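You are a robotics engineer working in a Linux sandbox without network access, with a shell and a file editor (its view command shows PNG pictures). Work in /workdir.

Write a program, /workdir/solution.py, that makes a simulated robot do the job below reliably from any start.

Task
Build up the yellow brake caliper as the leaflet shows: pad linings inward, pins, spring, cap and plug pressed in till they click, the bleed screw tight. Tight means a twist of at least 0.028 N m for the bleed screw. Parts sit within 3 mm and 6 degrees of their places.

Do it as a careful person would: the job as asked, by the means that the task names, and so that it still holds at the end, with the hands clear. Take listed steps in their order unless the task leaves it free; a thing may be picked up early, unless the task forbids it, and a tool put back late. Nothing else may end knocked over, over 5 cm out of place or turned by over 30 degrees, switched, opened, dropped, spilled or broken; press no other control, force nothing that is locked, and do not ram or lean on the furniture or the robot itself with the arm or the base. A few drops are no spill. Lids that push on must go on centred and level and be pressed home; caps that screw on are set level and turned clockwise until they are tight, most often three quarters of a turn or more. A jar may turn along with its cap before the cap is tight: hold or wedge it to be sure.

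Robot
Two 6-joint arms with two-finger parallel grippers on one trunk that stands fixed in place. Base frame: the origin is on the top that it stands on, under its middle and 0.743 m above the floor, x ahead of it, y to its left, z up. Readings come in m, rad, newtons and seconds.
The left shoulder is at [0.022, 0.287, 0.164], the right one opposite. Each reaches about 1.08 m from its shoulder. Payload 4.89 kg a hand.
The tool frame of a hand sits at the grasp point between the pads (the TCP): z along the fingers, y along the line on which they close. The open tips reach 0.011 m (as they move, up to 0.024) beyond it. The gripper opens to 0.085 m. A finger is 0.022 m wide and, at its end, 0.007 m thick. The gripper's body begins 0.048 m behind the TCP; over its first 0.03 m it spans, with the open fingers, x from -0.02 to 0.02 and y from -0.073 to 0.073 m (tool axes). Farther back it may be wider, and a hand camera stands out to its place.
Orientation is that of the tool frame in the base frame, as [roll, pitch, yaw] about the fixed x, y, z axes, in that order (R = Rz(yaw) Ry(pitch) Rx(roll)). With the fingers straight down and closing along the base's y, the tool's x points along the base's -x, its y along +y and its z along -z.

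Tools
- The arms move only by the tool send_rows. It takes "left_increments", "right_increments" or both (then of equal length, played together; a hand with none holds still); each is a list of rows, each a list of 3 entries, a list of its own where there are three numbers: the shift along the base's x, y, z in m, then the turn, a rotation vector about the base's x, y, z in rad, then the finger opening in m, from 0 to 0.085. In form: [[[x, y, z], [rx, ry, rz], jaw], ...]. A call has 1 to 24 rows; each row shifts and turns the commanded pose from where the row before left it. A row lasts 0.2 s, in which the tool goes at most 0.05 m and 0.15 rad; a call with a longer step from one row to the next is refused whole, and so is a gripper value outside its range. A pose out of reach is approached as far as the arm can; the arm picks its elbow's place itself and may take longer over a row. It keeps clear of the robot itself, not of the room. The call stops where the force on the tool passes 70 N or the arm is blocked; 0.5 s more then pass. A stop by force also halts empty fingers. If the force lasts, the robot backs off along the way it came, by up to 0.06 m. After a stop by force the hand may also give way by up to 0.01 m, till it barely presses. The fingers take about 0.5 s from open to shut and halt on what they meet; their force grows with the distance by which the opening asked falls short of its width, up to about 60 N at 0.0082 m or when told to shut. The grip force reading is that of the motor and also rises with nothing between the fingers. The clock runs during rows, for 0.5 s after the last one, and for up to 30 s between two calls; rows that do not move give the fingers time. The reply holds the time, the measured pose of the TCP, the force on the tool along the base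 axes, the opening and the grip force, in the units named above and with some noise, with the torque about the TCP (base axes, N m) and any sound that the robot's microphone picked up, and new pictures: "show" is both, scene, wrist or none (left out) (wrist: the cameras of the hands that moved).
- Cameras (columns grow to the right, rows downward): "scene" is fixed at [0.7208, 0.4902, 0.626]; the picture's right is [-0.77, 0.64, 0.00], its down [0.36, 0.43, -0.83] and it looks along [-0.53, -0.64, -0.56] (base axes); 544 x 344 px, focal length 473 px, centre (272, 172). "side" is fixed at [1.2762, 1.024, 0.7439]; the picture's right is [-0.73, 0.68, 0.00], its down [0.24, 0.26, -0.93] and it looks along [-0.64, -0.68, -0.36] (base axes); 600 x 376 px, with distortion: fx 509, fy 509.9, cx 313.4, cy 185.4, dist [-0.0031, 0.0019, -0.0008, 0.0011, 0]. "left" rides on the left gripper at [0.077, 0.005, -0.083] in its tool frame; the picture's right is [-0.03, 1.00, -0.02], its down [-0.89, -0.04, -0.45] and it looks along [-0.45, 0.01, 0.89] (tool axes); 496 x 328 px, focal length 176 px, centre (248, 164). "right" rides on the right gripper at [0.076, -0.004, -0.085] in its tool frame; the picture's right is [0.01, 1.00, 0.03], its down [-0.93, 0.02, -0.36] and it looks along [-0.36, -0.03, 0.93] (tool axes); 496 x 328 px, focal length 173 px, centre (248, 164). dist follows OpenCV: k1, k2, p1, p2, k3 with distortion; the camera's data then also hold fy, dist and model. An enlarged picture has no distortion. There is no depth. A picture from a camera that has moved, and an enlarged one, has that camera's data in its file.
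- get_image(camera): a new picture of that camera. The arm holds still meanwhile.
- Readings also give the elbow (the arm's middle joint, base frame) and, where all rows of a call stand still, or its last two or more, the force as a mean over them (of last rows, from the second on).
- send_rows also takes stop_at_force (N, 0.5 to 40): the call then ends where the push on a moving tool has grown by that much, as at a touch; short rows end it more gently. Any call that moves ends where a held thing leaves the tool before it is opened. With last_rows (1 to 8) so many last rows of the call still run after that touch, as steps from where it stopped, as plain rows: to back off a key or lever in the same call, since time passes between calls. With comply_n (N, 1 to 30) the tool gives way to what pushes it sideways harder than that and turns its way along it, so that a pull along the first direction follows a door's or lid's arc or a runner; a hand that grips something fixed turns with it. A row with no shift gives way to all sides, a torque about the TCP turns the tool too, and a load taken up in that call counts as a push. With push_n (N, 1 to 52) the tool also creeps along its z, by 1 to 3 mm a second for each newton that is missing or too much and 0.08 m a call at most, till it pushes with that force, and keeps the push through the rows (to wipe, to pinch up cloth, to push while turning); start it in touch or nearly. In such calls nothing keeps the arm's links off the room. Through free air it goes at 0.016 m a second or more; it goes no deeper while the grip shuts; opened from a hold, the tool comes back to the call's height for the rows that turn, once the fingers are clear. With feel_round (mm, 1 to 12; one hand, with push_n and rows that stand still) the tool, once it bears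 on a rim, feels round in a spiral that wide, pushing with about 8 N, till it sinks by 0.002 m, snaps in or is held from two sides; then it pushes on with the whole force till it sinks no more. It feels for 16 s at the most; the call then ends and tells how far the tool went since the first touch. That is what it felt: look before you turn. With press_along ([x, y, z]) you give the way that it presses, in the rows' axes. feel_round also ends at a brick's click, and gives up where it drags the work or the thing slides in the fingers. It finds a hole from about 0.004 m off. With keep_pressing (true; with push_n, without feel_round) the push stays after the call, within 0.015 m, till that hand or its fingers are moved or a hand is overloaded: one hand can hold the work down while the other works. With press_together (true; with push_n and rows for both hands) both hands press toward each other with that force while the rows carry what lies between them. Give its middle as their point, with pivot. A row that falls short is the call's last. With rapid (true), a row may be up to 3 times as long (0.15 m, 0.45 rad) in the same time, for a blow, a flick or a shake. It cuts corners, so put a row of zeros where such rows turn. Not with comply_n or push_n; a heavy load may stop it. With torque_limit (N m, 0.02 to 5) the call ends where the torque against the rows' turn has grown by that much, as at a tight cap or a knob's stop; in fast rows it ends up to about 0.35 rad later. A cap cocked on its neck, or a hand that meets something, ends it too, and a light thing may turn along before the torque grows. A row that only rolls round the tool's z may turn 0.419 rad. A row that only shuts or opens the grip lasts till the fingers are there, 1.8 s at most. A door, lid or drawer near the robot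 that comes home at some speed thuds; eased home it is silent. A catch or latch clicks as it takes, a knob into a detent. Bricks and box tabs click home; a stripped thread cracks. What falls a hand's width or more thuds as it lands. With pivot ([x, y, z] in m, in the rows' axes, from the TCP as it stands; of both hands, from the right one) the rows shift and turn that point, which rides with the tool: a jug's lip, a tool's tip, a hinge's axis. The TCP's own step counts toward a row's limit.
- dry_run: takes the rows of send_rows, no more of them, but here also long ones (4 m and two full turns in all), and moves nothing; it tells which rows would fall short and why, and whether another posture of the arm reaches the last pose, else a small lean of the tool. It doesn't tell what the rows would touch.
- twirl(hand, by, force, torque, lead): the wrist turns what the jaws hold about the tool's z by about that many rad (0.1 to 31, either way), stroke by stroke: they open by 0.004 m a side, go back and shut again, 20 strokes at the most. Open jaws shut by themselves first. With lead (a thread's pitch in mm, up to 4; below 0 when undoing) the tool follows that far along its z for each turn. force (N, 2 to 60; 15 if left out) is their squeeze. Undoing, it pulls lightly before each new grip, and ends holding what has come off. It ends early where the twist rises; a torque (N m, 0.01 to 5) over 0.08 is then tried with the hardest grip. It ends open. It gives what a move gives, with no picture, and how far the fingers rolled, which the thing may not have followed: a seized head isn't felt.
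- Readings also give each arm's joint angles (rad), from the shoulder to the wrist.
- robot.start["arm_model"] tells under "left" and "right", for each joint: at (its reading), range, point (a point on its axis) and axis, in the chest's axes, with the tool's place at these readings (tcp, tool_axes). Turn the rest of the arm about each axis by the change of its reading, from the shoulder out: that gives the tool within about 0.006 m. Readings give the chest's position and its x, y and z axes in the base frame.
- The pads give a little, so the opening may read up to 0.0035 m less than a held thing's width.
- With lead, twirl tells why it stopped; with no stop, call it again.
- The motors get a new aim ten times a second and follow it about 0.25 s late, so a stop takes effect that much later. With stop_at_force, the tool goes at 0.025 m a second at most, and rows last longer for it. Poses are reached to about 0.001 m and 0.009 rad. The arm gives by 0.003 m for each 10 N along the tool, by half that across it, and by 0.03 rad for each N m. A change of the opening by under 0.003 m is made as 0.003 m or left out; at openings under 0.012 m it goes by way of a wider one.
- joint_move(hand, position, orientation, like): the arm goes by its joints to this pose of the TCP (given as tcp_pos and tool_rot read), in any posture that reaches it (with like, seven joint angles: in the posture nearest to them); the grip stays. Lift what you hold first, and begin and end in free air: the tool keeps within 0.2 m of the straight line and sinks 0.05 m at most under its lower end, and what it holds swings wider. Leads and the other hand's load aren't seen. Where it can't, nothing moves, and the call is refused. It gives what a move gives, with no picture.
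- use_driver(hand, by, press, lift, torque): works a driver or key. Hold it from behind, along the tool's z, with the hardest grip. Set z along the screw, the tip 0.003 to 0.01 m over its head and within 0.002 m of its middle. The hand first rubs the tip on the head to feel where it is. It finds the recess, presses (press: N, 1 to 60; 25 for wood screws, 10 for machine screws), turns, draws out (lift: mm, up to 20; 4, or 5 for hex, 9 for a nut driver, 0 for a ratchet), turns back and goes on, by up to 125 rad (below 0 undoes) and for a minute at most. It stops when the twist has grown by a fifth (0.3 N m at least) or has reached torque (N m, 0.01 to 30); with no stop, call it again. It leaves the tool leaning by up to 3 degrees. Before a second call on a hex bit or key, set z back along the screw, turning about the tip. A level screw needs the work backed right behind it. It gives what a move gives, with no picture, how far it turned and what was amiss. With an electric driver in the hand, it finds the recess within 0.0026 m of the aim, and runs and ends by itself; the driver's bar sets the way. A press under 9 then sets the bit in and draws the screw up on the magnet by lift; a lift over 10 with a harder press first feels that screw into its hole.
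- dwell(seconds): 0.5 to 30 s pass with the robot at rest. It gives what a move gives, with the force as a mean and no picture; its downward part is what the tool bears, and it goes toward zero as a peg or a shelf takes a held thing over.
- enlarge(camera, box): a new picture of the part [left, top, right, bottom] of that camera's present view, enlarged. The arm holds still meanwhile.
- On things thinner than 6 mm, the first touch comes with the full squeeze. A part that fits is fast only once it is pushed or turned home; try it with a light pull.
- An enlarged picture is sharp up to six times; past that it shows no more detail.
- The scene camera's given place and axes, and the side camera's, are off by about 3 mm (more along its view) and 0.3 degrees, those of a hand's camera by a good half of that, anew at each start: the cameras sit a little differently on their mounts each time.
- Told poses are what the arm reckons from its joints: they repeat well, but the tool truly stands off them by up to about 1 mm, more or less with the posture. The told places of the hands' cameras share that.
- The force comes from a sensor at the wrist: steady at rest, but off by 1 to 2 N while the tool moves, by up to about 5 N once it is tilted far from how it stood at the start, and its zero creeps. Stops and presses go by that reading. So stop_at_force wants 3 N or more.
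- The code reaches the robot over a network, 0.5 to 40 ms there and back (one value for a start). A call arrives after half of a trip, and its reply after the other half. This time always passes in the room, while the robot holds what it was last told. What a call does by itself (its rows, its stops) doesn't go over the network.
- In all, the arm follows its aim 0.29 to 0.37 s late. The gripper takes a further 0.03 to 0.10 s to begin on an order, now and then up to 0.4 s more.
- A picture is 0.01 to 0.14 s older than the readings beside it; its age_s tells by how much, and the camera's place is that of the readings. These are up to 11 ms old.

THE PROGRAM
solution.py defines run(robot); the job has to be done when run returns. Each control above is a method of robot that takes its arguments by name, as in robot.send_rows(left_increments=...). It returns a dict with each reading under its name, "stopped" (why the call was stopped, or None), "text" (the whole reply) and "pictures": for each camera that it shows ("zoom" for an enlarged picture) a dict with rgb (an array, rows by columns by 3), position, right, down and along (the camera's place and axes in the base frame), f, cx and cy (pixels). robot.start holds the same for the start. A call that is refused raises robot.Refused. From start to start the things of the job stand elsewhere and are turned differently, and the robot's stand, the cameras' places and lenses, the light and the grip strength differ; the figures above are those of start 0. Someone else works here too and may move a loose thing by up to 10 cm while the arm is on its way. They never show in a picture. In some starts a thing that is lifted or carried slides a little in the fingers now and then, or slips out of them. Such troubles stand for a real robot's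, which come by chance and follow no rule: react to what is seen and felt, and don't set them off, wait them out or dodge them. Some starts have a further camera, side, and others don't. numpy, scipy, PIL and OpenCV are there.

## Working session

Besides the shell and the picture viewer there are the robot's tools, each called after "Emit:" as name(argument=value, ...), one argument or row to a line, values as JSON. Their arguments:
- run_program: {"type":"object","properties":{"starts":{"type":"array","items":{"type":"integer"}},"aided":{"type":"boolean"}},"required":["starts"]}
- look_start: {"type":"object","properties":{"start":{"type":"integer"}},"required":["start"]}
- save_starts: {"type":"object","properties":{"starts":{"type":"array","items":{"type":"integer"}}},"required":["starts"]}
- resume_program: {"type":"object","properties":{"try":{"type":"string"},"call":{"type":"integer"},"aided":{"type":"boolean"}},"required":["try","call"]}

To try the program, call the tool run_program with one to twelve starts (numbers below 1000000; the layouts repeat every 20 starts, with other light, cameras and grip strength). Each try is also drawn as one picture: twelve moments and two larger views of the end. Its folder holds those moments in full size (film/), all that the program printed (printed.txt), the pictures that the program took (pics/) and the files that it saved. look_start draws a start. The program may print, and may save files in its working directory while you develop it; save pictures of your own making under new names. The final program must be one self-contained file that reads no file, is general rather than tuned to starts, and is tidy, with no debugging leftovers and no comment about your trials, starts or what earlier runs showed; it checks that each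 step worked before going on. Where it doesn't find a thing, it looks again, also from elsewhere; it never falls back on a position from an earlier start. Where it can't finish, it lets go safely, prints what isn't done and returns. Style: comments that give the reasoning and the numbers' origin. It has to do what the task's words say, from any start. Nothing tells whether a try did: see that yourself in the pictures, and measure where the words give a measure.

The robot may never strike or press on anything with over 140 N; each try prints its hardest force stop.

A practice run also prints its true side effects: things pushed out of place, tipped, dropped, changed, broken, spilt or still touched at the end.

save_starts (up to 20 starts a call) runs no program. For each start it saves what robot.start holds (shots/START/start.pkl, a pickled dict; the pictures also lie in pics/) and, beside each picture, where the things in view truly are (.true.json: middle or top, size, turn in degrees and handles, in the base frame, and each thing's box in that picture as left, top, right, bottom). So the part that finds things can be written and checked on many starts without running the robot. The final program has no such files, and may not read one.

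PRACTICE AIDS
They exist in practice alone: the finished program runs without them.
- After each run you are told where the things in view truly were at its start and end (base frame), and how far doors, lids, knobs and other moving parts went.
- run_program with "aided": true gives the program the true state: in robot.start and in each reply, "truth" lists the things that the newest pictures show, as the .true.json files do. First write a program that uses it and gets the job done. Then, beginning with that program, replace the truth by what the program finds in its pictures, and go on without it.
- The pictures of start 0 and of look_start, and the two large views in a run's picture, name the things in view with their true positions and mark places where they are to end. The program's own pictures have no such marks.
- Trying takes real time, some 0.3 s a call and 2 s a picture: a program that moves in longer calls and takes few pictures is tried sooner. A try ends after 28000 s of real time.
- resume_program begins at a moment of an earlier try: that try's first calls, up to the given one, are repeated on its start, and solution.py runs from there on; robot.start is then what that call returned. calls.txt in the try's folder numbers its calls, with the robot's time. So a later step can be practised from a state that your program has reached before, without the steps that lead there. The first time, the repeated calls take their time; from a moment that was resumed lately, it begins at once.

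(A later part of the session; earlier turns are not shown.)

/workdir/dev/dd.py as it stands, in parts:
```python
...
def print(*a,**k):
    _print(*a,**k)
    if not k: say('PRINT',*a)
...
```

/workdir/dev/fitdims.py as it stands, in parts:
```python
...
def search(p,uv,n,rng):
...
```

Emit:
run_program(
  starts=[115,116,117,118,119,120,121,122,123,124,125,126],
)

```text
start 115: the program ran to its end; ended at 559 s after 402 calls; force stops 0; side effects: none; picture: runs/045_start115/film.png
truly, at the start (base frame, m): caliper pad middle [0.393, -0.305, 0.05], turned 78.0 degrees; caliper pad middle [0.327, -0.291, 0.05], turned 78.0 degrees; pad pin middle [0.404, 0.104, 0.032], turned 60.0 degrees; pad pin middle [0.428, 0.146, 0.032], turned 60.0 degrees; pad spring middle [0.227, -0.276, 0.013], turned 74.0 degrees; bleed screw middle [0.41, 0.213, 0.024], turned 74.0 degrees; dust cap middle [0.462, 0.183, 0.027], turned -84.0 degrees; inlet plug middle [0.434, 0.255, 0.021], turned -110.0 degrees; small parts block middle [0.436, 0.17, 0.016], turned 60.0 degrees; pad rack middle [0.36, -0.298, 0.014], turned 78.0 degrees; leaflet middle [0.208, 0.006, 0.127], turned 89.0 degrees
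truly, at the end (base frame, m): caliper pad middle [0.391, -0.114, 0.069], turned 89.0 degrees; caliper pad middle [0.43, -0.115, 0.069], turned -91.0 degrees; pad pin middle [0.416, -0.138, 0.097], turned 89.0 degrees; pad pin middle [0.417, -0.091, 0.097], turned 89.0 degrees; pad spring middle [0.41, -0.115, 0.107], turned 89.0 degrees; bleed screw middle [0.366, -0.059, 0.108], turned -118.0 degrees; dust cap middle [0.366, -0.059, 0.12], turned -102.0 degrees; inlet plug middle [0.365, -0.168, 0.105], turned -169.0 degrees
real 639 s, cpu 82, 101 pictures, 224 MB

start 116: the program ran to its end; ended at 547 s after 417 calls; force stops 0; side effects: none; picture: runs/045_start116/film.png
truly, at the start (base frame, m): caliper pad middle [0.461, -0.414, 0.044], turned 76.0 degrees; caliper pad middle [0.394, -0.397, 0.044], turned 76.0 degrees; pad pin middle [0.508, 0.031, 0.026], turned 62.0 degrees; pad pin middle [0.531, 0.074, 0.026], turned 62.0 degrees; pad spring middle [0.293, -0.36, 0.007], turned 102.0 degrees; bleed screw middle [0.51, 0.142, 0.018], turned -51.0 degrees; dust cap middle [0.555, 0.09, 0.021], turned 157.0 degrees; inlet plug middle [0.534, 0.185, 0.015], turned 0.0 degrees; small parts block middle [0.537, 0.099, 0.01], turned 62.0 degrees; leaflet middle [0.217, -0.005, 0.129], turned 75.0 degrees; pad rack middle [0.428, -0.406, 0.008], turned 76.0 degrees
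truly, at the end (base frame, m): caliper pad middle [0.47, -0.152, 0.064], turned 83.0 degrees; caliper pad middle [0.509, -0.155, 0.064], turned -97.0 degrees; pad pin middle [0.492, -0.177, 0.092], turned 84.0 degrees; pad pin middle [0.499, -0.131, 0.092], turned 83.0 degrees; pad spring middle [0.489, -0.153, 0.102], turned 83.0 degrees; bleed screw middle [0.451, -0.093, 0.103], turned -89.0 degrees; dust cap middle [0.451, -0.093, 0.116], turned 143.0 degrees; inlet plug middle [0.437, -0.202, 0.1], turned -38.0 degrees
real 622 s, cpu 78, 100 pictures, 228 MB

start 117: the program ran to its end; ended at 568 s after 441 calls; force stops 0; side effects: none; picture: runs/045_start117/film.png
truly, at the start (base frame, m): caliper pad middle [0.534, -0.303, 0.047], turned 113.0 degrees; caliper pad middle [0.473, -0.328, 0.047], turned 113.0 degrees; pad pin middle [0.524, 0.083, 0.029], turned 121.0 degrees; pad pin middle [0.5, 0.123, 0.029], turned 121.0 degrees; pad spring middle [0.271, -0.294, 0.011], turned 126.0 degrees; bleed screw middle [0.435, 0.139, 0.022], turned 71.0 degrees; dust cap middle [0.495, 0.155, 0.024], turned -11.0 degrees; inlet plug middle [0.411, 0.179, 0.019], turned -136.0 degrees; pad rack middle [0.503, -0.315, 0.012], turned 113.0 degrees; small parts block middle [0.483, 0.14, 0.014], turned 121.0 degrees; leaflet middle [0.225, 0.054, 0.123], turned 86.0 degrees
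truly, at the end (base frame, m): caliper pad middle [0.49, -0.091, 0.065], turned -86.0 degrees; caliper pad middle [0.454, -0.094, 0.065], turned 94.0 degrees; pad pin middle [0.476, -0.07, 0.092], turned 95.0 degrees; pad pin middle [0.479, -0.115, 0.092], turned 94.0 degrees; pad spring middle [0.471, -0.093, 0.102], turned 95.0 degrees; bleed screw middle [0.424, -0.044, 0.103], turned 129.0 degrees; dust cap middle [0.424, -0.044, 0.115], turned -39.0 degrees; inlet plug middle [0.433, -0.149, 0.1], turned -162.0 degrees
real 632 s, cpu 82, 104 pictures, 226 MB

start 118: the program ran to its end; ended at 527 s after 427 calls; force stops 0; side effects: none; picture: runs/045_start118/film.png
truly, at the start (base frame, m): caliper pad middle [0.525, -0.375, 0.04], turned -81.0 degrees; caliper pad middle [0.46, -0.386, 0.04], turned -81.0 degrees; pad pin middle [0.546, 0.103, 0.023], turned 75.0 degrees; pad pin middle [0.558, 0.148, 0.023], turned 75.0 degrees; pad spring middle [0.332, -0.355, 0.005], turned 94.0 degrees; bleed screw middle [0.524, 0.206, 0.015], turned -67.0 degrees; dust cap middle [0.595, 0.198, 0.018], turned -100.0 degrees; inlet plug middle [0.536, 0.251, 0.013], turned -65.0 degrees; small parts block middle [0.559, 0.172, 0.008], turned 75.0 degrees; pad rack middle [0.493, -0.38, 0.006], turned 99.0 degrees; leaflet middle [0.299, -0.012, 0.12], turned 80.0 degrees
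truly, at the end (base frame, m): caliper pad middle [0.516, -0.149, 0.059], turned -93.0 degrees; caliper pad middle [0.479, -0.147, 0.059], turned 86.0 degrees; pad pin middle [0.504, -0.17, 0.086], turned 86.0 degrees; pad pin middle [0.506, -0.125, 0.086], turned 86.0 degrees; pad spring middle [0.498, -0.148, 0.095], turned 86.0 degrees; bleed screw middle [0.459, -0.092, 0.096], turned 33.0 degrees; dust cap middle [0.459, -0.092, 0.108], turned -116.0 degrees; inlet plug middle [0.452, -0.197, 0.094], turned -113.0 degrees
real 579 s, cpu 73, 103 pictures, 224 MB

start 119: the program ran to its end; ended at 638 s after 494 calls; force stops 0; side effects: none; picture: runs/045_start119/film.png
truly, at the start (base frame, m): caliper pad middle [0.123, 0.279, 0.046], turned 81.0 degrees; caliper pad middle [0.189, 0.269, 0.046], turned 81.0 degrees; pad pin middle [0.115, -0.146, 0.028], turned -126.0 degrees; pad pin middle [0.088, -0.185, 0.028], turned -126.0 degrees; pad spring middle [0.263, 0.106, 0.01], turned -94.0 degrees; dust cap middle [0.031, -0.193, 0.023], turned 76.0 degrees; inlet plug middle [0.072, -0.29, 0.018], turned 130.0 degrees; leaflet middle [0.423, -0.178, 0.131], turned -110.0 degrees; brake cleaner can middle [0.643, 0.477, 0.111], turned -88.0 degrees
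truly, at the end (base frame, m): caliper pad middle [0.159, 0.028, 0.065], turned -96.0 degrees; caliper pad middle [0.121, 0.032, 0.065], turned 84.0 degrees; pad pin middle [0.137, 0.053, 0.092], turned -97.0 degrees; pad pin middle [0.132, 0.008, 0.092], turned -96.0 degrees; pad spring middle [0.14, 0.03, 0.101], turned -96.0 degrees; bleed screw middle [0.178, -0.027, 0.102], turned 89.0 degrees; dust cap middle [0.178, -0.027, 0.114], turned 101.0 degrees; inlet plug middle [0.189, 0.078, 0.1], turned 159.0 degrees
real 673 s, cpu 87, 109 pictures, 225 MB

start 120: the program ran to its end; ended at 568 s after 452 calls; force stops 0; side effects: none; picture: runs/045_start120/film.png
truly, at the start (base frame, m): caliper pad middle [0.265, -0.225, 0.045], turned -86.0 degrees; caliper pad middle [0.201, -0.229, 0.045], turned -86.0 degrees; pad pin middle [0.221, 0.107, 0.028], turned 101.0 degrees; pad pin middle [0.213, 0.152, 0.028], turned 101.0 degrees; pad spring middle [0.107, -0.208, 0.01], turned 99.0 degrees; bleed screw middle [0.157, 0.188, 0.02], turned -94.0 degrees; dust cap middle [0.242, 0.215, 0.023], turned 117.0 degrees; inlet plug middle [0.149, 0.234, 0.018], turned -12.0 degrees
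truly, at the end (base frame, m): caliper pad middle [0.146, -0.049, 0.063], turned 92.0 degrees; caliper pad middle [0.183, -0.048, 0.063], turned -88.0 degrees; pad pin middle [0.172, -0.071, 0.09], turned 92.0 degrees; pad pin middle [0.169, -0.026, 0.09], turned 92.0 degrees; pad spring middle [0.164, -0.049, 0.099], turned 92.0 degrees; bleed screw middle [0.12, 0.002, 0.1], turned -97.0 degrees; dust cap middle [0.12, 0.002, 0.112], turned 118.0 degrees; inlet plug middle [0.124, -0.102, 0.097], turned -20.0 degrees
dust cap: it is no longer where it was seen
real 662 s, cpu 96, 122 pictures, 228 MB

start 121: the program ran to its end; ended at 522 s after 428 calls; force stops 0; side effects: none; picture: runs/045_start121/film.png
truly, at the start (base frame, m): caliper pad middle [0.505, -0.252, 0.044], turned 100.0 degrees; caliper pad middle [0.437, -0.264, 0.044], turned 100.0 degrees; pad pin middle [0.455, 0.154, 0.026], turned 91.0 degrees; pad pin middle [0.455, 0.203, 0.026], turned 91.0 degrees; pad spring middle [0.358, -0.312, 0.007], turned 87.0 degrees; bleed screw middle [0.404, 0.251, 0.018], turned 59.0 degrees; dust cap middle [0.471, 0.238, 0.021], turned 76.0 degrees; inlet plug middle [0.403, 0.3, 0.015], turned -172.0 degrees; small parts block middle [0.448, 0.227, 0.01], turned 91.0 degrees; pad rack middle [0.471, -0.258, 0.008], turned 100.0 degrees
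truly, at the end (base frame, m): caliper pad middle [0.482, -0.054, 0.064], turned 97.0 degrees; caliper pad middle [0.52, -0.049, 0.064], turned -83.0 degrees; pad pin middle [0.51, -0.075, 0.092], turned 97.0 degrees; pad pin middle [0.505, -0.028, 0.092], turned 97.0 degrees; pad spring middle [0.502, -0.052, 0.102], turned 97.0 degrees; bleed screw middle [0.45, -0.003, 0.103], turned 14.0 degrees; dust cap middle [0.45, -0.003, 0.115], turned 68.0 degrees; inlet plug middle [0.463, -0.112, 0.1], turned 163.0 degrees
real 572 s, cpu 72, 98 pictures, 225 MB

start 122: the program ran to its end; ended at 561 s after 424 calls; force stops 0; side effects: none; picture: runs/045_start122/film.png
truly, at the start (base frame, m): caliper pad middle [0.452, -0.355, 0.044], turned 127.0 degrees; caliper pad middle [0.399, -0.395, 0.044], turned 127.0 degrees; pad pin middle [0.564, 0.041, 0.026], turned 125.0 degrees; pad pin middle [0.537, 0.08, 0.026], turned 125.0 degrees; pad spring middle [0.376, -0.259, 0.008], turned 113.0 degrees; bleed screw middle [0.47, 0.092, 0.019], turned 55.0 degrees; dust cap middle [0.506, 0.131, 0.021], turned 46.0 degrees; inlet plug middle [0.443, 0.131, 0.016], turned 153.0 degrees; small parts block middle [0.519, 0.097, 0.011], turned 125.0 degrees; pad rack middle [0.426, -0.375, 0.009], turned 127.0 degrees; leaflet middle [0.175, -0.053, 0.12], turned 88.0 degrees
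truly, at the end (base frame, m): caliper pad middle [0.45, -0.153, 0.063], turned 91.0 degrees; caliper pad middle [0.486, -0.152, 0.063], turned -89.0 degrees; pad pin middle [0.475, -0.175, 0.09], turned 91.0 degrees; pad pin middle [0.473, -0.129, 0.09], turned 91.0 degrees; pad spring middle [0.468, -0.152, 0.1], turned 91.0 degrees; bleed screw middle [0.423, -0.1, 0.101], turned 165.0 degrees; dust cap middle [0.423, -0.1, 0.113], turned 17.0 degrees; inlet plug middle [0.425, -0.207, 0.098], turned 88.0 degrees
real 612 s, cpu 78, 99 pictures, 225 MB

start 123: the program ran to its end; ended at 856 s after 634 calls; force stops 0; side effects: none; picture: runs/045_start123/film.png
truly, at the start (base frame, m): caliper pad middle [0.066, 0.225, 0.047], turned -52.0 degrees; caliper pad middle [0.12, 0.266, 0.047], turned -52.0 degrees; pad pin middle [0.129, -0.152, 0.029], turned -78.0 degrees; pad pin middle [0.139, -0.2, 0.029], turned -78.0 degrees; pad spring middle [0.265, 0.158, 0.01], turned -86.0 degrees; bleed screw middle [0.198, -0.237, 0.021], turned -24.0 degrees; dust cap middle [0.107, -0.25, 0.024], turned -46.0 degrees; inlet plug middle [0.208, -0.285, 0.018], turned -5.0 degrees; leaflet middle [0.494, 0.128, 0.13], turned -103.0 degrees; pad rack middle [0.093, 0.245, 0.012], turned -52.0 degrees
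truly, at the end (base frame, m): caliper pad middle [0.152, 0.052, 0.066], turned -85.0 degrees; caliper pad middle [0.113, 0.049, 0.066], turned 95.0 degrees; pad pin middle [0.129, 0.027, 0.094], turned -85.0 degrees; pad pin middle [0.123, 0.073, 0.094], turned -85.0 degrees; pad spring middle [0.132, 0.051, 0.104], turned -85.0 degrees; bleed screw middle [0.182, 0.0, 0.105], turned -68.0 degrees; dust cap middle [0.182, 0.0, 0.118], turned -30.0 degrees; inlet plug middle [0.172, 0.109, 0.102], turned 19.0 degrees
second pin: it snags on its way in
spring: stopped in row 5 (left hand): the held thing left the tool; the commanded pose is now the measured one
real 893 s, cpu 130, 134 pictures, 233 MB

start 124: the program ran to its end; ended at 575 s after 436 calls; force stops 0; side effects: none; picture: runs/045_start124/film.png
truly, at the start (base frame, m): caliper pad middle [0.182, -0.267, 0.045], turned -98.0 degrees; caliper pad middle [0.116, -0.258, 0.045], turned -98.0 degrees; pad pin middle [0.095, 0.166, 0.028], turned 97.0 degrees; pad pin middle [0.089, 0.213, 0.028], turned 97.0 degrees; pad spring middle [0.03, -0.254, 0.009], turned 91.0 degrees; bleed screw middle [0.035, 0.254, 0.02], turned -29.0 degrees; dust cap middle [0.128, 0.26, 0.022], turned 99.0 degrees; inlet plug middle [0.029, 0.301, 0.017], turned -125.0 degrees; pad rack middle [0.149, -0.263, 0.01], turned 82.0 degrees
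truly, at the end (base frame, m): caliper pad middle [0.116, -0.043, 0.064], turned 93.0 degrees; caliper pad middle [0.154, -0.04, 0.064], turned -87.0 degrees; pad pin middle [0.142, -0.064, 0.091], turned 93.0 degrees; pad pin middle [0.14, -0.019, 0.091], turned 93.0 degrees; pad spring middle [0.135, -0.042, 0.101], turned 93.0 degrees; bleed screw middle [0.089, 0.009, 0.102], turned 92.0 degrees; dust cap middle [0.089, 0.009, 0.114], turned 86.0 degrees; inlet plug middle [0.095, -0.097, 0.099], turned -159.0 degrees
real 643 s, cpu 83, 106 pictures, 227 MB

start 125: the program ran to its end; ended at 549 s after 428 calls; force stops 0; side effects: none; picture: runs/045_start125/film.png
truly, at the start (base frame, m): caliper pad middle [0.513, -0.416, 0.045], turned 80.0 degrees; caliper pad middle [0.446, -0.405, 0.045], turned 80.0 degrees; pad pin middle [0.531, 0.084, 0.027], turned 91.0 degrees; pad pin middle [0.529, 0.132, 0.027], turned 91.0 degrees; pad spring middle [0.346, -0.381, 0.009], turned 85.0 degrees; bleed screw middle [0.478, 0.18, 0.019], turned 103.0 degrees; dust cap middle [0.562, 0.166, 0.022], turned -71.0 degrees; inlet plug middle [0.477, 0.228, 0.017], turned -113.0 degrees; pad rack middle [0.479, -0.41, 0.01], turned 80.0 degrees; leaflet middle [0.284, 0.026, 0.12], turned 77.0 degrees; small parts block middle [0.523, 0.156, 0.012], turned 91.0 degrees
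truly, at the end (base frame, m): caliper pad middle [0.507, -0.13, 0.065], turned -94.0 degrees; caliper pad middle [0.469, -0.128, 0.065], turned 87.0 degrees; pad pin middle [0.492, -0.153, 0.093], turned 87.0 degrees; pad pin middle [0.496, -0.106, 0.093], turned 86.0 degrees; pad spring middle [0.488, -0.129, 0.102], turned 86.0 degrees; bleed screw middle [0.447, -0.072, 0.104], turned -171.0 degrees; dust cap middle [0.447, -0.072, 0.116], turned -106.0 degrees; inlet plug middle [0.44, -0.181, 0.101], turned -148.0 degrees
front pad: stopped in row 5 (right hand): the held thing left the tool; the commanded pose is now the measured one
real 589 s, cpu 74, 107 pictures, 227 MB

start 126: the program ran to its end; ended at 629 s after 490 calls; force stops 0; side effects: none; picture: runs/045_start126/film.png
truly, at the start (base frame, m): caliper pad middle [0.054, 0.135, 0.044], turned 90.0 degrees; caliper pad middle [0.123, 0.135, 0.044], turned 90.0 degrees; pad pin middle [0.221, -0.234, 0.025], turned -83.0 degrees; pad pin middle [0.227, -0.283, 0.025], turned -83.0 degrees; pad spring middle [0.194, 0.23, 0.006], turned -93.0 degrees; bleed screw middle [0.284, -0.326, 0.017], turned -40.0 degrees; dust cap middle [0.198, -0.328, 0.02], turned -157.0 degrees; inlet plug middle [0.29, -0.376, 0.015], turned -92.0 degrees; leaflet middle [0.44, -0.158, 0.129], turned -90.0 degrees; brake cleaner can middle [0.564, 0.404, 0.108], turned -78.0 degrees
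truly, at the end (base frame, m): caliper pad middle [0.154, -0.052, 0.064], turned -91.0 degrees; caliper pad middle [0.114, -0.052, 0.064], turned 89.0 degrees; pad pin middle [0.128, -0.028, 0.092], turned -91.0 degrees; pad pin middle [0.128, -0.076, 0.092], turned -91.0 degrees; pad spring middle [0.134, -0.052, 0.102], turned -91.0 degrees; bleed screw middle [0.179, -0.108, 0.103], turned -15.0 degrees; dust cap middle [0.179, -0.108, 0.116], turned -162.0 degrees; inlet plug middle [0.181, 0.003, 0.1], turned -105.0 degrees
real 672 s, cpu 85, 103 pictures, 228 MB
```

```bash
cd /workdir && cat > dev/chk.sh <<'EOF'
#!/bin/bash
# chk.sh run : last MEASURE per part, number of snaps
for d in /workdir/runs/$1_start*; do python3 - "$d" <<'PY'
import sys,re
d=sys.argv[1]; T=open(d+'/trace.txt').read().splitlines(); M={}
for l in T:
    m=re.search(r'MEASURE (.*?) (fast)? ?\[(.*?)\] (\S+)',l)
    if m: M[m[1].strip()]=('F' if m[2] else '-')+'%.1f'%sum(float(x)**2 for x in m[3].split())**.5
print(d.split('_')[-1],' '.join(M.values()),'snaps',sum('snap' in l or 'click' in l for l in T if 'heard' in l),'twist',[re.search(r' T (\S+)',l)[1] for l in T if 'twist' in l and ' T ' in l][-3:])
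PY
done
EOF
chmod +x dev/chk.sh; dev/chk.sh 045; grep -n "PRINT\|PLAN" runs/045_start120/trace.txt runs/045_start123/trace.txt | cut -c1-170
```

```text
start115 -1.1 -0.6 F0.4 F0.4 F0.2 F0.2 F0.1 F0.5 snaps 5 twist ['0.16', '0.16', '0.16']
start116 -1.2 -0.9 F0.3 F1.1 F0.1 F0.1 F0.2 F0.3 snaps 5 twist ['0.13', '0.14', '0.13']
start117 -0.3 -1.5 F0.4 F0.2 F0.1 F0.1 F0.1 F0.5 snaps 5 twist ['0.12', '0.11', '0.11']
start118 -0.9 -1.1 F1.0 F0.4 F0.1 F0.0 F0.2 F0.6 snaps 5 twist ['0.15', '0.15', '0.14']
start119 -1.3 -0.9 F0.3 F1.3 F0.3 F0.2 F0.2 F0.4 snaps 5 twist ['0.23', '0.22', '0.21']
start120 -1.0 -1.0 F0.8 F0.3 F0.1 F0.2 F0.1 F0.5 snaps 5 twist ['0.12', '0.12', '0.13']
start121 -0.5 -0.4 F0.4 F0.3 F0.1 F0.1 F0.1 F0.6 snaps 5 twist ['0.08', '0.09', '0.09']
start122 -0.4 -1.1 F0.4 F0.5 F0.1 F0.1 F0.1 F0.6 snaps 5 twist ['0.15', '0.14', '0.14']
start123 -0.4 -0.5 F1.8 F0.4 F0.1 F0.2 F0.1 F0.6 snaps 5 twist ['0.17', '0.17', '0.16']
start124 -0.9 -1.2 F0.6 F0.2 F0.1 F0.1 F0.2 F0.4 snaps 5 twist ['0.16', '0.17', '0.15']
start125 -0.9 -0.6 F0.3 F0.6 F0.1 F0.1 F0.2 F0.6 snaps 5 twist ['0.09', '0.1', '0.09']
start126 -1.2 -1.2 F0.4 F0.4 F0.2 F0.1 F0.4 F0.6 snaps 5 twist ['0.14', '0.15', '0.14']
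runs/045_start120/trace.txt:71:  11.3 PLAN back pad right   lean 0 cost 0.00 short 0.000 [[0.26, 0.25, 0.09, 1.78], [0.99, 0.36, 0.11, -0.62]]
runs/045_start120/trace.txt:131:  82.0 PLAN front pad left   lean 0 cost 0.00 short 0.000 [[1.15, 0.65, 0.09, -0.37], [1.03, 0.47, 0.11, -0.51]]
runs/045_start120/trace.txt:214: 136.7 PLAN first pin left   lean 0 cost 0.00 short 0.000 [[0.61, 0.34, 0.04, 0.78], [1.0, 0.5, 0.11, 1.04]]
runs/045_start120/trace.txt:284: 171.6 PLAN second pin left   lean 0 cost 0.00 short 0.000 [[0.5, 0.3, 0.04, 0.68], [0.95, 0.45, 0.11, 0.99]]
runs/045_start120/trace.txt:373: 215.9 PLAN spring left   lean 0 cost 0.00 short 0.000 [[1.28, 0.62, 0.03, 1.43], [1.07, 0.46, 0.12, 1.11]]
runs/045_start120/trace.txt:422: 266.7 PLAN bleed screw right   lean 0 cost 0.00 short 0.000 [[1.19, 0.6, 0.04, -0.27], [1.11, 0.4, 0.12, -2.6]]
runs/045_start120/trace.txt:578: 485.1 PLAN inlet plug right   lean 0 cost 0.00 short 0.000 [[1.23, 0.65, 0.04, -0.01], [0.94, 0.3, 0.12, -0.14]]
runs/045_start120/trace.txt:613: 515.9 PLAN dust cap right   lean 0 cost 0.00 short 0.000 [[1.09, 0.65, 0.04, -0.23], [1.11, 0.4, 0.13, 0.03]]
runs/045_start120/trace.txt:618: 522.0 PRINT dust cap: it is no longer where it was seen
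runs/045_start120/trace.txt:688: 532.3 PLAN dust cap right   lean 0 cost 0.00 short 0.000 [[1.19, 0.65, 0.04, 0.12], [1.11, 0.4, 0.13, 0.03]]
runs/045_start120/trace.txt:731: 568.2 PRINT real 662 s, cpu 96, 122 pictures, 228 MB
runs/045_start123/trace.txt:41:  11.9 PLAN back pad right   lean 0 cost 0.00 short 0.000 [[1.35, 0.63, 0.09, -0.88], [1.09, 0.46, 0.11, -0.57]]
runs/045_start123/trace.txt:106:  81.0 PLAN front pad right   lean 0 cost 0.00 short 0.000 [[1.28, 0.68, 0.09, -0.94], [1.18, 0.45, 0.11, 2.66]]
runs/045_start123/trace.txt:187: 133.7 PLAN first pin left   lean 0 cost 1.40 short 0.049 [[1.22, 0.61, 0.05, -1.72], [1.12, 0.32, 0.11, -1.93]]
runs/045_start123/trace.txt:265: 186.5 PLAN first pin left begun  lean 6 cost 0.22 short 0.000 [[1.27, 0.33, 0.11, -1.77], [1.12, 0.32, 0.11, -1.94]]
runs/045_start123/trace.txt:324: 209.1 PLAN second pin left   lean 0 cost 1.50 short 0.054 [[1.2, 0.56, 0.05, -1.73], [1.17, 0.37, 0.11, -1.89]]
runs/045_start123/trace.txt:411: 363.1 PRINT second pin: it snags on its way in
runs/045_start123/trace.txt:452: 375.4 PLAN second pin left   lean 0 cost 1.50 short 0.050 [[1.21, 0.56, 0.05, -1.72], [1.17, 0.37, 0.11, -1.89]]
runs/045_start123/trace.txt:533: 416.6 PLAN second pin left begun  lean 5 cost 1.06 short 0.032 [[1.23, 0.38, 0.11, -1.83], [1.17, 0.37, 0.11, -1.89]]
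runs/045_start123/trace.txt:594: 439.3 PLAN second pin left begun  lean 0 cost 0.12 short 0.000 [[1.25, 0.38, 0.11, -1.81], [1.17, 0.37, 0.11, -1.89]]
runs/045_start123/trace.txt:666: 465.4 PLAN spring left   lean 0 cost 0.00 short 0.000 [[0.49, 0.31, 0.03, -2.58], [1.01, 0.35, 0.13, -2.04]]
runs/045_start123/trace.txt:678: 493.5 PRINT spring: stopped in row 5 (left hand): the held thing left the tool; the commanded pose is now the measured one
runs/045_start123/trace.txt:744: 517.5 PLAN spring left   lean 0 cost 0.00 short 0.000 [[0.5, 0.3, 0.03, 0.5], [1.01, 0.35, 0.13, 1.1]]
runs/045_start123/trace.txt:782: 551.3 PLAN bleed screw left   lean 0 cost 0.00 short 0.000 [[1.17, 0.66, 0.04, -0.21], [0.98, 0.42, 0.13, 1.59]]
runs/045_start123/trace.txt:934: 773.1 PLAN inlet plug left   lean 0 cost 0.00 short 0.000 [[1.18, 0.71, 0.05, -0.19], [0.81, 0.3, 0.13, -0.15]]
runs/045_start123/trace.txt:973: 807.5 PLAN dust cap left   lean 0 cost 0.00 short 0.000 [[1.3, 0.66, 0.05, 0.01], [0.98, 0.42, 0.14, 0.02]]
runs/045_start123/trace.txt:1055: 856.3 PRINT real 893 s, cpu 130, 134 pictures, 233 MB
```

```bash
cd /workdir && sed -n 324,411p runs/045_start123/trace.txt | cut -c1-200 | grep -v "^ *[0-9.]*  fit#.*close_look"; grep -n "CAP" runs/045_start120/trace.txt | cut -c1-170 | head -30
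```

```text
 209.1 PLAN second pin left   lean 0 cost 1.50 short 0.054 [[1.2, 0.56, 0.05, -1.73], [1.17, 0.37, 0.11, -1.89]]
 209.1  way left [ 1.06  0.32  0.16 -2.  ] [ 1.19  0.56  0.1  -1.75] room [1. 1.] top 0.16 n 10
 217.3 take travel l 10  [147.2, -150.3, 95.5] F [-0.2, 0.1, -0.2] gap 14.4 0.1 
 217.3  fit#208 match_among PIN [94.7, -161.4, 29.5] [0.0, -0.0, 10.8] s1.019 d[0.5, -0.3, -0.1] m0.55 n264 ['le64']
 217.3  fit#209 match_among PIN [94.7, -161.4, 29.5] [0.0, -0.0, 10.8] s1.019 d[0.5, -0.3, -0.1] m0.55 n264 ['le64']
 218.5 take settle l 2  [142.0, -152.1, 70.5] F [-0.1, 0.3, -0.4] gap 14.4 0.1 
 220.2 attempt take l 1 {'stop_at_force': 7.0} [137.0, -153.6, 46.9] F [-0.1, 0.4, -0.2] gap 14.4 0.0 
 221.3 take grip l 1  [136.9, -153.4, 46.7] F [-0.2, 1.1, -0.1] gap 5.7 59.8 
 222.9 carry_in lift l 5  [137.0, -153.4, 82.0] F [0.2, 0.3, -1.4] gap 5.7 59.4 
 222.9  way left [ 1.2   0.56  0.08 -1.75] [ 1.24  0.37  0.14 -1.93] room [ 0.73 -0.8 ] top 0.32 n 21
 228.9 carry_in travel l 21  [53.1, 26.7, 144.6] F [0.0, 0.2, -0.4] gap 5.7 60.0 
 230.2 attempt carry_in l 1 {'stop_at_force': 7.0} [53.0, 26.4, 128.9] F [0.0, 0.2, -0.7] gap 5.7 60.0 
 230.2  fit#213 see_in_hand PIN [-38.6, 0.4, 25.4] [180.0, 11.7, 0.0] s1.019 d[-0.1, 0.4, -0.2] m0.70 n478 ['le65', 'sc66', 'si67']
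 231.6 carry_in settle l 1  [52.8, 26.3, 128.7] F [0.4, 0.6, -0.4] gap 5.7 59.8 
 232.9 attempt carry_in l 1 {'stop_at_force': 7.0} [52.5, 25.8, 112.5] F [-0.1, 0.7, -0.6] gap 5.7 59.9 
 234.0 slide tare l 2  [52.4, 25.9, 112.5] F [-0.0, 0.5, -0.7] gap 5.7 59.1 
 235.5 carry_in slide l 6 {'stop_at_force': 13.0} [64.9, 24.2, 112.6] F [5.8, 1.1, -1.7] gap 5.7 58.7 {'stopped': "stopped in row 5 (left hand): the force on the tool changed by as much as was asked; 
 236.7 carry_in slide l 4 {'stop_at_force': 13.0} [65.4, 24.0, 112.5] F [2.6, 1.4, 0.1] gap 6.0 59.7 {'stopped': "stopped in row 3 (left hand): the force on the tool changed by as much as was asked; t
 237.8 carry_in slide l 4 {'stop_at_force': 13.0} [66.2, 23.9, 112.5] F [2.7, 1.7, 0.0] gap 6.0 59.4 {'stopped': "stopped in row 3 (left hand): the force on the tool changed by as much as was asked; t
 247.3 carry_in slide l 4 {'push_n': 13.0, 'feel_round': 4, 'press_along': [0.99630234383642, 0.08591498424713669, -0.0005051216398277938]} [72.0, 24.3, 112.4] F [-8.3, -1.1, -0.7] gap 5.7 59.3 {'stop
 248.2 slide ease l 1  [72.0, 24.2, 112.4] F [6.8, 2.9, -0.4] gap 5.7 59.3 
 249.1 slide ease l 1  [72.0, 24.3, 112.4] F [0.3, 0.8, 0.1] gap 5.7 59.0 
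 250.2 carry_in slide l 3 {'stop_at_force': 13.0} [71.9, 24.2, 112.5] F [0.5, 0.3, -0.4] gap 6.0 59.2 {'stopped': "stopped in row 3 (left hand): the force on the tool changed by as much as was asked; 
 260.0 carry_in slide l 4 {'push_n': 13.0, 'feel_round': 4, 'press_along': [0.99630234383642, 0.08591498424713669, -0.0005051216398277938]} [73.2, 23.9, 112.7] F [-8.5, 0.0, -0.6] gap 6.0 59.0 {'stopp
 260.9 slide ease l 1  [73.2, 23.9, 112.7] F [6.5, 2.9, -0.5] gap 6.0 59.1 
 261.8 slide ease l 1  [73.2, 24.0, 112.7] F [0.4, 0.7, -0.1] gap 6.0 58.7 
 262.9 carry_in slide l 2 {'stop_at_force': 13.0} [73.3, 24.0, 112.6] F [0.8, 0.4, -0.2] gap 6.0 59.7 {'stopped': "stopped in row 2 (left hand): the force on the tool changed by as much as was asked; 
 264.8 attempt carry_in l 4  [52.9, 28.5, 112.5] F [0.1, 0.1, -0.5] gap 5.7 58.9 
 266.1 attempt carry_in l 1 {'stop_at_force': 7.0} [48.3, 26.1, 128.3] F [0.1, 0.3, -1.4] gap 5.7 59.1 
 266.1  fit#217 see_in_hand PIN [-39.0, 0.1, 24.6] [180.0, 10.9, 0.0] s1.019 d[-0.4, -0.3, -0.8] m0.68 n474 ['le68', 'sc69', 'si70']
 267.5 carry_in settle l 1  [48.9, 26.4, 128.3] F [-0.1, -0.1, -0.6] gap 5.7 59.0 
 268.8 attempt carry_in l 1 {'stop_at_force': 7.0} [48.8, 26.2, 113.0] F [0.1, 0.3, -0.2] gap 5.7 59.0 
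 269.7 carry_in settle l 1  [49.9, 25.6, 112.3] F [-0.1, 0.5, -0.2] gap 5.7 59.6 
 270.6 carry_in settle l 1  [48.4, 26.4, 112.3] F [0.1, 0.6, -0.7] gap 5.7 59.5 
 271.4 carry_in settle l 1  [48.5, 26.3, 112.3] F [0.3, 0.4, -0.4] gap 5.7 59.8 
 272.5 slide tare l 2  [48.5, 26.3, 112.3] F [0.2, 0.4, -0.5] gap 5.7 59.3 
 274.2 carry_in slide l 7 {'stop_at_force': 13.0} [64.0, 24.1, 112.5] F [2.4, 1.0, -0.1] gap 5.7 58.8 {'stopped': "stopped in row 6 (left hand): the force on the tool changed by as much as was asked; 
 275.3 carry_in slide l 4 {'stop_at_force': 13.0} [65.8, 23.9, 112.7] F [5.7, 1.3, -1.0] gap 5.7 59.4 {'stopped': "stopped in row 3 (left hand): the force on the tool changed by as much as was asked; 
 276.5 carry_in slide l 4 {'stop_at_force': 13.0} [66.0, 23.9, 112.7] F [0.6, 0.8, 0.5] gap 5.7 59.6 {'stopped': "stopped in row 3 (left hand): the force on the tool changed by as much as was asked; t
 277.6 carry_in slide l 4 {'stop_at_force': 13.0} [68.0, 23.7, 112.7] F [7.0, 1.9, -1.2] gap 6.0 60.0 {'stopped': "stopped in row 3 (left hand): the force on the tool changed by as much as was asked; 
 278.8 carry_in slide l 3 {'stop_at_force': 13.0} [70.4, 24.2, 112.4] F [6.9, 1.4, -1.1] gap 6.0 59.8 {'stopped': "stopped in row 3 (left hand): the force on the tool changed by as much as was asked; 
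 280.1 carry_in slide l 3 {'stop_at_force': 13.0} [70.9, 24.4, 112.4] F [0.8, 1.2, -1.0] gap 6.0 59.8 {'stopped': "stopped in row 3 (left hand): the force on the tool changed by as much as was asked; 
 297.4 carry_in slide l 4 {'push_n': 13.0, 'feel_round': 4, 'press_along': [0.9962806481350576, 0.08616620569442107, -0.0005051215866015403]} [72.5, 25.3, 114.4] F [-6.6, -2.1, -2.0] gap 6.0 59.2 {'th
 298.2 slide ease l 1  [72.3, 25.2, 114.5] F [8.4, -14.1, -12.4] gap 6.3 59.3 
 299.1 slide ease l 1  [72.2, 24.9, 114.5] F [0.5, -2.8, 1.6] gap 6.0 59.2 
 300.3 carry_in slide l 3 {'stop_at_force': 13.0} [72.4, 24.1, 114.4] F [1.4, 0.3, -0.7] gap 6.3 59.9 {'stopped': "stopped in row 3 (left hand): the force on the tool changed by as much as was asked; 
 309.7 carry_in slide l 4 {'push_n': 13.0, 'feel_round': 4, 'press_along': [0.9962806481350576, 0.08616620569442107, -0.0005051215866015403]} [74.0, 21.4, 114.9] F [-8.2, -2.2, -0.1] gap 5.7 59.7 {'st
 310.5 slide ease l 1  [73.9, 21.3, 114.9] F [6.8, 1.8, -0.9] gap 5.7 59.6 
 311.4 slide ease l 1  [73.8, 21.2, 114.9] F [0.5, 0.0, -0.6] gap 5.7 59.2 
 312.6 carry_in slide l 3 {'stop_at_force': 13.0} [73.7, 21.1, 115.1] F [-1.4, 1.3, -0.6] gap 5.7 59.8 {'stopped': "stopped in row 3 (left hand): the force on the tool changed by as much as was asked;
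 314.2 attempt carry_in l 5  [50.2, 24.9, 114.7] F [0.4, -0.1, -1.1] gap 5.7 59.4 
 315.5 attempt carry_in l 1 {'stop_at_force': 7.0} [44.5, 26.5, 128.6] F [0.3, -0.2, -1.3] gap 5.7 58.7 
 315.5  fit#221 see_in_hand PIN [-39.6, -0.1, 23.3] [180.0, 7.1, -0.0] s1.019 d[-0.6, -0.2, -1.3] m0.57 n462 ['le71', 'sc72', 'si73']
 316.8 carry_in settle l 1  [44.0, 26.6, 130.5] F [0.4, 0.1, -1.4] gap 5.7 59.5 
 318.2 attempt carry_in l 1 {'stop_at_force': 7.0} [44.0, 26.3, 114.2] F [0.2, -0.1, -0.7] gap 5.7 59.6 
 319.2 slide tare l 2  [44.0, 26.3, 114.1] F [0.1, -0.2, -0.8] gap 5.7 59.3 
 321.1 carry_in slide l 8 {'stop_at_force': 13.0} [63.8, 23.8, 113.8] F [2.8, 0.7, -0.2] gap 5.7 59.0 {'stopped': "stopped in row 7 (left hand): the force on the tool changed by as much as was asked; 
 322.3 carry_in slide l 4 {'stop_at_force': 13.0} [64.2, 23.9, 113.7] F [2.0, 1.6, -1.3] gap 5.7 59.6 {'stopped': "stopped in row 3 (left hand): the force on the tool changed by as much as was asked; 
 323.4 carry_in slide l 4 {'stop_at_force': 13.0} [64.6, 23.8, 113.9] F [0.8, 0.8, -0.9] gap 5.7 59.3 {'stopped': "stopped in row 3 (left hand): the force on the tool changed by as much as was asked; 
 333.3 carry_in slide l 4 {'push_n': 13.0, 'feel_round': 4, 'press_along': [0.9962572494318849, 0.08643632226483104, -0.0005051215163008099]} [68.2, 23.8, 113.8] F [-7.7, -1.6, -0.9] gap 5.7 59.3 {'st
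 334.2 slide ease l 1  [67.4, 23.7, 113.7] F [4.0, 2.7, -0.5] gap 5.7 59.8 
 335.3 carry_in slide l 3 {'stop_at_force': 13.0} [69.5, 23.8, 113.7] F [6.5, 1.5, -1.2] gap 6.0 59.4 {'stopped': "stopped in row 3 (left hand): the force on the tool changed by as much as was asked; 
 336.5 carry_in slide l 3 {'stop_at_force': 13.0} [69.9, 24.0, 113.6] F [0.3, 1.0, -0.9] gap 6.0 59.8 {'stopped': "stopped in row 3 (left hand): the force on the tool changed by as much as was asked; 
 342.2 carry_in slide l 4 {'push_n': 13.0, 'feel_round': 4, 'press_along': [0.9962572494318849, 0.08643632226483104, -0.0005051215163008099]} [70.5, 23.9, 113.6] F [-7.4, -0.8, -1.1] gap 5.7 59.1 {'st
 343.1 slide ease l 1  [70.5, 23.9, 113.6] F [3.8, 1.0, -0.8] gap 5.7 59.4 
 344.3 carry_in slide l 3 {'stop_at_force': 13.0} [70.6, 24.0, 113.5] F [1.0, 0.4, -0.9] gap 6.0 59.5 {'stopped': "stopped in row 3 (left hand): the force on the tool changed by as much as was asked; 
 346.2 attempt carry_in l 6  [43.8, 28.9, 113.5] F [0.2, 0.0, -1.1] gap 5.7 59.4 
 346.2  way left [ 1.26  0.37  0.11 -1.89] [ 1.21  0.56  0.08 -1.73] room [ 0.39 -0.78] top 0.32 n 29
 352.5 put_away travel l 24  [136.1, -153.0, 202.7] F [0.1, 0.0, -0.8] gap 5.7 59.3 
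 354.2 put_away travel l 5  [136.0, -152.6, 82.7] F [0.0, 0.0, -1.0] gap 5.7 59.6 
 355.1 put_away settle l 1  [135.1, -153.1, 68.1] F [0.0, 0.4, -1.3] gap 5.7 59.4 
 355.9 put_away settle l 1  [135.9, -151.9, 68.1] F [0.3, 0.1, -1.2] gap 5.7 59.8 
 356.8 put_away settle l 1  [135.8, -151.9, 68.0] F [0.1, 0.3, -1.2] gap 5.7 59.4 
 357.7 put_away settle l 1  [135.7, -152.9, 67.8] F [0.1, -0.3, -1.2] gap 5.7 59.4 
 358.8 put_away tare l 2  [135.7, -152.9, 67.8] F [0.2, -0.1, -1.3] gap 5.7 59.2 
 360.5 attempt put_away l 1 {'stop_at_force': 7.0} [135.4, -153.0, 48.0] F [0.1, -0.4, -0.1] gap 5.7 59.7 {'stopped': "stopped in row 1 (left hand): the force on the tool changed by as much as was ask
 361.6 let_go grip l 1  [135.4, -153.1, 47.9] F [-0.0, -0.0, -0.6] gap 14.7 0.1 
 363.1 put_away let_go l 4  [141.4, -151.1, 98.0] F [-0.2, 0.0, -1.4] gap 14.7 0.1 
 363.1 PRINT second pin: it snags on its way in
202: 136.7  fit#138 match_among CAP [241.9, 215.1, 29.2] [0.0, -0.0, -30.4] s0.968 d[0.4, 0.7, 0.0] m0.97 n78 ['le69']
203: 136.7  fit#139 match_among CAP [241.9, 215.1, 29.2] [0.0, -0.0, -75.5] s0.968 d[0.4, 0.7, 0.0] m0.97 n78 ['le69']
204: 136.7  fit#140 match_among CAP [241.9, 215.1, 29.2] [0.0, 0.0, -134.6] s0.968 d[0.4, 0.7, 0.0] m0.99 n78 ['le69']
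205: 136.7  fit#141 match_among CAP [241.9, 215.1, 29.2] [-0.0, -0.0, 45.5] s0.968 d[0.4, -0.8, 0.0] m1.00 n78 ['le69']
206: 136.7  fit#142 match_among CAP [234.3, 215.0, 21.9] [90.0, 0.0, -89.5] s0.968 d[-0.6, -0.8, -0.0] m0.35 n78 ['le69']
207: 136.7  fit#143 match_among CAP [234.7, 217.6, 21.9] [90.0, -0.0, -104.8] s0.968 d[-0.4, -0.0, -0.0] m0.25 n78 ['le69']
208: 136.7  fit#144 match_among CAP [235.5, 210.8, 21.9] [90.0, 0.0, -60.2] s0.968 d[-0.2, -0.2, 0.0] m0.29 n77 ['le69']
209: 136.7  fit#145 match_among CAP [235.6, 219.6, 21.9] [90.0, 0.0, -119.4] s0.968 d[-0.2, 0.3, 0.0] m0.27 n79 ['le69']
210: 136.7  fit#146 match_among CAP [241.5, 215.0, 15.6] [-180.0, -0.0, -15.1] s0.968 d[0.1, 0.6, -0.0] m0.88 n102 ['le69']
211: 136.7  fit#147 match_among CAP [241.4, 215.0, 15.6] [-180.0, -0.0, -44.8] s0.968 d[-0.1, 0.6, -0.0] m0.81 n100 ['le69']
212: 136.7  fit#148 match_among CAP [241.4, 215.0, 15.7] [-180.0, -0.0, -105.2] s0.968 d[-0.1, 0.6, 0.0] m0.79 n102 ['le69']
213: 136.7  fit#149 match_among CAP [241.4, 215.0, 15.7] [-180.0, 0.0, -150.2] s0.968 d[-0.1, 0.6, -0.0] m0.78 n102 ['le69']
616: 522.0  fit#315 match_among CAP [242.0, 215.0, 29.2] [-0.0, -0.0, 45.5] s0.968 d[0.1, -0.1, 0.0] m0.01 n129 ['ri109']
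617: 522.0  fit#316 match_among CAP [240.7, 211.0, 29.2] [-0.0, -0.0, 45.6] s0.968 d[0.2, 0.4, 0.0] m0.02 n131 ['ri109']
622: 524.0  fit#318 match_among CAP [177.6, 236.9, 29.7] [0.0, 0.0, 15.5] s0.968 d[0.0, -0.8, -0.0] m0.89 n88 ['ri111']
623: 524.0  fit#319 match_among CAP [177.6, 236.9, 29.7] [0.0, -0.0, 120.0] s0.968 d[0.0, -0.8, -0.0] m0.89 n88 ['ri111']
624: 524.0  fit#320 match_among CAP [177.6, 236.9, 29.7] [0.0, -0.0, 60.6] s0.968 d[0.0, -0.8, -0.0] m0.90 n88 ['ri111']
625: 524.0  fit#321 match_among CAP [177.6, 236.9, 29.7] [0.0, -0.0, 135.3] s0.968 d[0.0, -0.8, -0.0] m0.89 n88 ['ri111']
626: 524.0  fit#322 match_among CAP [185.5, 235.7, 22.4] [90.0, 0.0, 75.1] s0.968 d[0.1, -0.4, -0.0] m0.27 n88 ['ri111']
627: 524.0  fit#323 match_among CAP [181.4, 230.4, 22.4] [90.0, 0.0, 32.0] s0.968 d[0.6, -0.1, -0.0] m0.29 n89 ['ri111']
628: 524.0  fit#324 match_among CAP [181.8, 232.7, 22.4] [90.0, 0.0, 45.1] s0.968 d[-0.5, 1.1, 0.0] m0.39 n89 ['ri111']
629: 524.0  fit#325 match_among CAP [184.0, 232.9, 22.4] [90.0, -0.0, 58.2] s0.968 d[-0.7, -0.0, 0.0] m0.33 n89 ['ri111']
630: 524.0  fit#326 match_among CAP [177.7, 236.8, 16.2] [180.0, -0.0, -134.8] s0.968 d[0.1, 0.6, 0.0] m0.67 n115 ['ri111']
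631: 524.0  fit#327 match_among CAP [177.7, 236.7, 16.2] [180.0, 0.0, -44.9] s0.968 d[0.1, 0.5, -0.0] m0.71 n115 ['ri111']
632: 524.0  fit#328 match_among CAP [177.8, 236.7, 16.1] [180.0, 0.0, -89.9] s0.968 d[0.2, 0.5, -0.0] m0.79 n115 ['ri111']
633: 524.0  fit#329 match_among CAP [177.7, 236.8, 16.2] [180.0, 0.0, -119.3] s0.968 d[0.1, 0.6, 0.0] m0.67 n114 ['ri111']
640: 532.3  fit#330 <lambda> CAP [173.5, 238.4, 25.6] [-47.8, -13.3, 67.0] s0.968 d[1.9, -0.4, 1.3] m0.33 n184 ['ri112', 'ri113']
641: 532.3  fit#331 <lambda> CAP [173.4, 237.4, 28.2] [-48.9, -13.3, 67.6] s0.968 d[-0.3, 0.6, -3.6] m0.35 n186 ['ri112', 'ri113']
642: 532.3  fit#332 <lambda> CAP [172.4, 237.0, 36.9] [-46.2, -10.3, 64.7] s0.968 d[-3.2, 2.1, -2.3] m0.35 n192 ['ri112', 'ri113']
643: 532.3  fit#333 <lambda> CAP [173.3, 240.1, 23.3] [-47.5, -1.5, 63.0] s0.968 d[1.0, -0.0, -1.1] m0.29 n159 ['ri112', 'ri113']
```

```bash
cd /workdir && (sed -n 187,265p runs/045_start123/trace.txt;  sed -n 452,665p runs/045_start123/trace.txt) | grep -v "fit#" | cut -c1-150 | grep "slide\|PLAN\|press\|MEAS\|thread"; sed -n 324,411p runs/045_start123/trace.txt | grep feel_round | cut -c180-520
```

```text
 133.7 PLAN first pin left   lean 0 cost 1.40 short 0.049 [[1.22, 0.61, 0.05, -1.72], [1.12, 0.32, 0.11, -1.93]]
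 180.1 slide tare l 2  [44.2, 66.0, 112.1] F [-0.2, 0.3, -0.3] gap 5.7 59.7 
 182.2 carry_in slide l 7 {'stop_at_force': 13.0} [78.0, 68.9, 112.0] F [-0.4, 0.2, -0.5] gap 5.7 59.3 
 183.1 slide is_threaded l 1  [78.0, 70.5, 111.8] F [-0.3, -14.9, -2.1] gap 5.7 59.4 
 184.0 slide is_threaded l 1  [78.1, 69.4, 111.8] F [-0.2, 0.2, -0.5] gap 5.7 59.4 
 186.5 MEASURE first pin  [  1.6 -48.7  -5.7] 5.9
 186.5 PLAN first pin left begun  lean 6 cost 0.22 short 0.000 [[1.27, 0.33, 0.11, -1.77], [1.12, 0.32, 0.11, -1.94]]
 375.4 PLAN second pin left   lean 0 cost 1.50 short 0.050 [[1.21, 0.56, 0.05, -1.72], [1.17, 0.37, 0.11, -1.89]]
 403.0 slide tare l 2  [51.9, 25.8, 113.8] F [0.0, 0.1, -0.8] gap 5.7 59.8 
 404.6 carry_in slide l 7 {'stop_at_force': 13.0} [66.8, 24.0, 114.0] F [5.5, 1.6, -1.7] gap 5.7 59.2 {'stopped': "stopped in row 5 (left hand): the f
 405.8 carry_in slide l 4 {'stop_at_force': 13.0} [69.7, 24.3, 113.5] F [10.1, -0.2, -3.5] gap 6.0 60.0 {'stopped': "stopped in row 3 (left hand): the
 407.1 carry_in slide l 4 {'stop_at_force': 13.0} [71.8, 24.3, 113.3] F [6.7, 0.3, -3.1] gap 6.0 60.3 {'stopped': "stopped in row 4 (left hand): the f
 408.4 carry_in slide l 3 {'stop_at_force': 13.0} [74.0, 23.4, 113.1] F [6.1, -2.4, -3.1] gap 5.7 60.2 {'stopped': "stopped in row 3 (left hand): the 
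 409.7 carry_in slide l 3 {'stop_at_force': 13.0} [81.5, 23.4, 112.9] F [-4.4, -5.8, -1.5] gap 5.7 59.7 
 410.6 is_threaded ease l 1  [81.6, 23.4, 112.9] F [-2.6, -4.0, 1.3] gap 5.7 60.0 
 411.4 is_threaded ease l 1  [81.6, 23.3, 112.8] F [0.0, -0.1, -0.9] gap 5.7 60.0 
 412.3 slide is_threaded l 1  [81.6, 23.8, 112.9] F [-0.1, -16.7, -3.5] gap 5.7 59.2 
 413.2 slide is_threaded l 1  [81.6, 23.3, 112.9] F [0.2, -0.7, -0.7] gap 5.7 59.8 
 414.1 attempt press l 1  [84.1, 23.0, 112.7] F [0.1, 0.3, -1.3] gap 5.7 59.9 
 416.6 MEASURE second pin  [ -0.2 -51.8  -5.7] 5.5
 416.6 PLAN second pin left begun  lean 5 cost 1.06 short 0.032 [[1.23, 0.38, 0.11, -1.83], [1.17, 0.37, 0.11, -1.89]]
 429.8 slide tare l 2  [62.2, 20.8, 111.1] F [0.2, 0.7, -1.5] gap 5.7 59.6 
 431.5 attempt slide l 5 {'stop_at_force': 13.0} [80.0, 22.7, 111.3] F [-10.9, 0.1, 1.1] gap 5.7 59.3 
 432.4 is_threaded ease l 1  [80.0, 22.9, 111.3] F [-2.5, -1.4, -3.0] gap 5.7 59.8 
 433.2 slide is_threaded l 1  [79.8, 23.6, 111.3] F [-2.9, -16.1, -6.9] gap 5.7 59.5 
 434.1 slide is_threaded l 1  [80.0, 23.2, 111.4] F [-3.2, -0.8, -2.9] gap 5.7 59.7 
 435.0 attempt press l 1  [80.1, 23.1, 111.5] F [-9.9, -1.5, -1.6] gap 5.7 59.4 
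 435.9 attempt press l 1  [82.7, 23.1, 111.6] F [-11.5, -0.3, -1.1] gap 5.7 59.6 
 436.8 press ease l 1  [82.7, 23.2, 111.4] F [-2.4, -2.0, -3.3] gap 5.7 59.6 
 439.3 MEASURE second pin  [ -0.4 -32.   -0.1] 0.3
 439.3 PLAN second pin left begun  lean 0 cost 0.12 short 0.000 [[1.25, 0.38, 0.11, -1.81], [1.17, 0.37, 0.11, -1.89]]
 448.9 slide tare l 2  [51.9, 19.7, 111.8] F [0.1, -0.2, -0.4] gap 9.3 62.1 
 450.9 attempt slide l 7 {'stop_at_force': 13.0} [82.2, 22.5, 112.1] F [-11.2, -0.6, 0.9] gap 9.3 62.0 
 451.8 is_threaded ease l 1  [82.4, 22.6, 112.0] F [-2.2, -1.0, -0.8] gap 9.3 61.4 
 452.7 slide is_threaded l 1  [82.2, 23.8, 112.0] F [-3.1, -12.4, -0.6] gap 9.3 61.4 
 453.6 slide is_threaded l 1  [82.1, 23.1, 112.1] F [-3.4, 1.7, -0.2] gap 9.3 61.5 
 454.5 attempt press l 1  [82.2, 23.1, 112.3] F [-10.4, 0.3, 1.2] gap 9.3 61.4 
 455.4 attempt press l 1  [84.5, 23.4, 112.0] F [-14.0, -1.7, 1.1] gap 9.3 61.8 {'heard': 'snap'}
 456.2 press ease l 1  [84.4, 23.1, 111.8] F [-3.7, 1.3, -0.5] gap 9.3 61.8 
 458.8 MEASURE second pin fast [-0.2 -0.4 -0. ] 0.2
] gap 5.7 59.3 {'stopped': 'stopped in row 4 (left hand): it sank and bears again, or is held from two sides; the commanded pose is now the measured one', 'the left tool went since the first touch': [0.0058, 0.0002, 0.0001]}
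 gap 6.0 59.0 {'stopped': 'stopped in row 4 (left hand): it sank and bears again, or is held from two sides; the commanded pose is now the measured one', 'the left tool went since the first touch': [0.0014, -0.0001, 0.0]}
.0] gap 6.0 59.2 {'the left tool went since the first touch': [0.0016, 0.0008, 0.002]}
.1] gap 5.7 59.7 {'stopped': 'stopped in row 4 (left hand): it sank and bears again, or is held from two sides; the commanded pose is now the measured one', 'the left tool went since the first touch': [0.0017, -0.0027, 0.0004]}
.9] gap 5.7 59.3 {'stopped': 'stopped in row 4 (left hand): it sank and bears again, or is held from two sides; the commanded pose is now the measured one', 'the left tool went since the first touch': [0.0033, -0.0004, 0.0]}
.1] gap 5.7 59.1 {'stopped': 'stopped in row 4 (left hand): it sank and bears again, or is held from two sides; the commanded pose is now the measured one', 'the left tool went since the first touch': [0.0005, -0.0002, 0.0001]}
```

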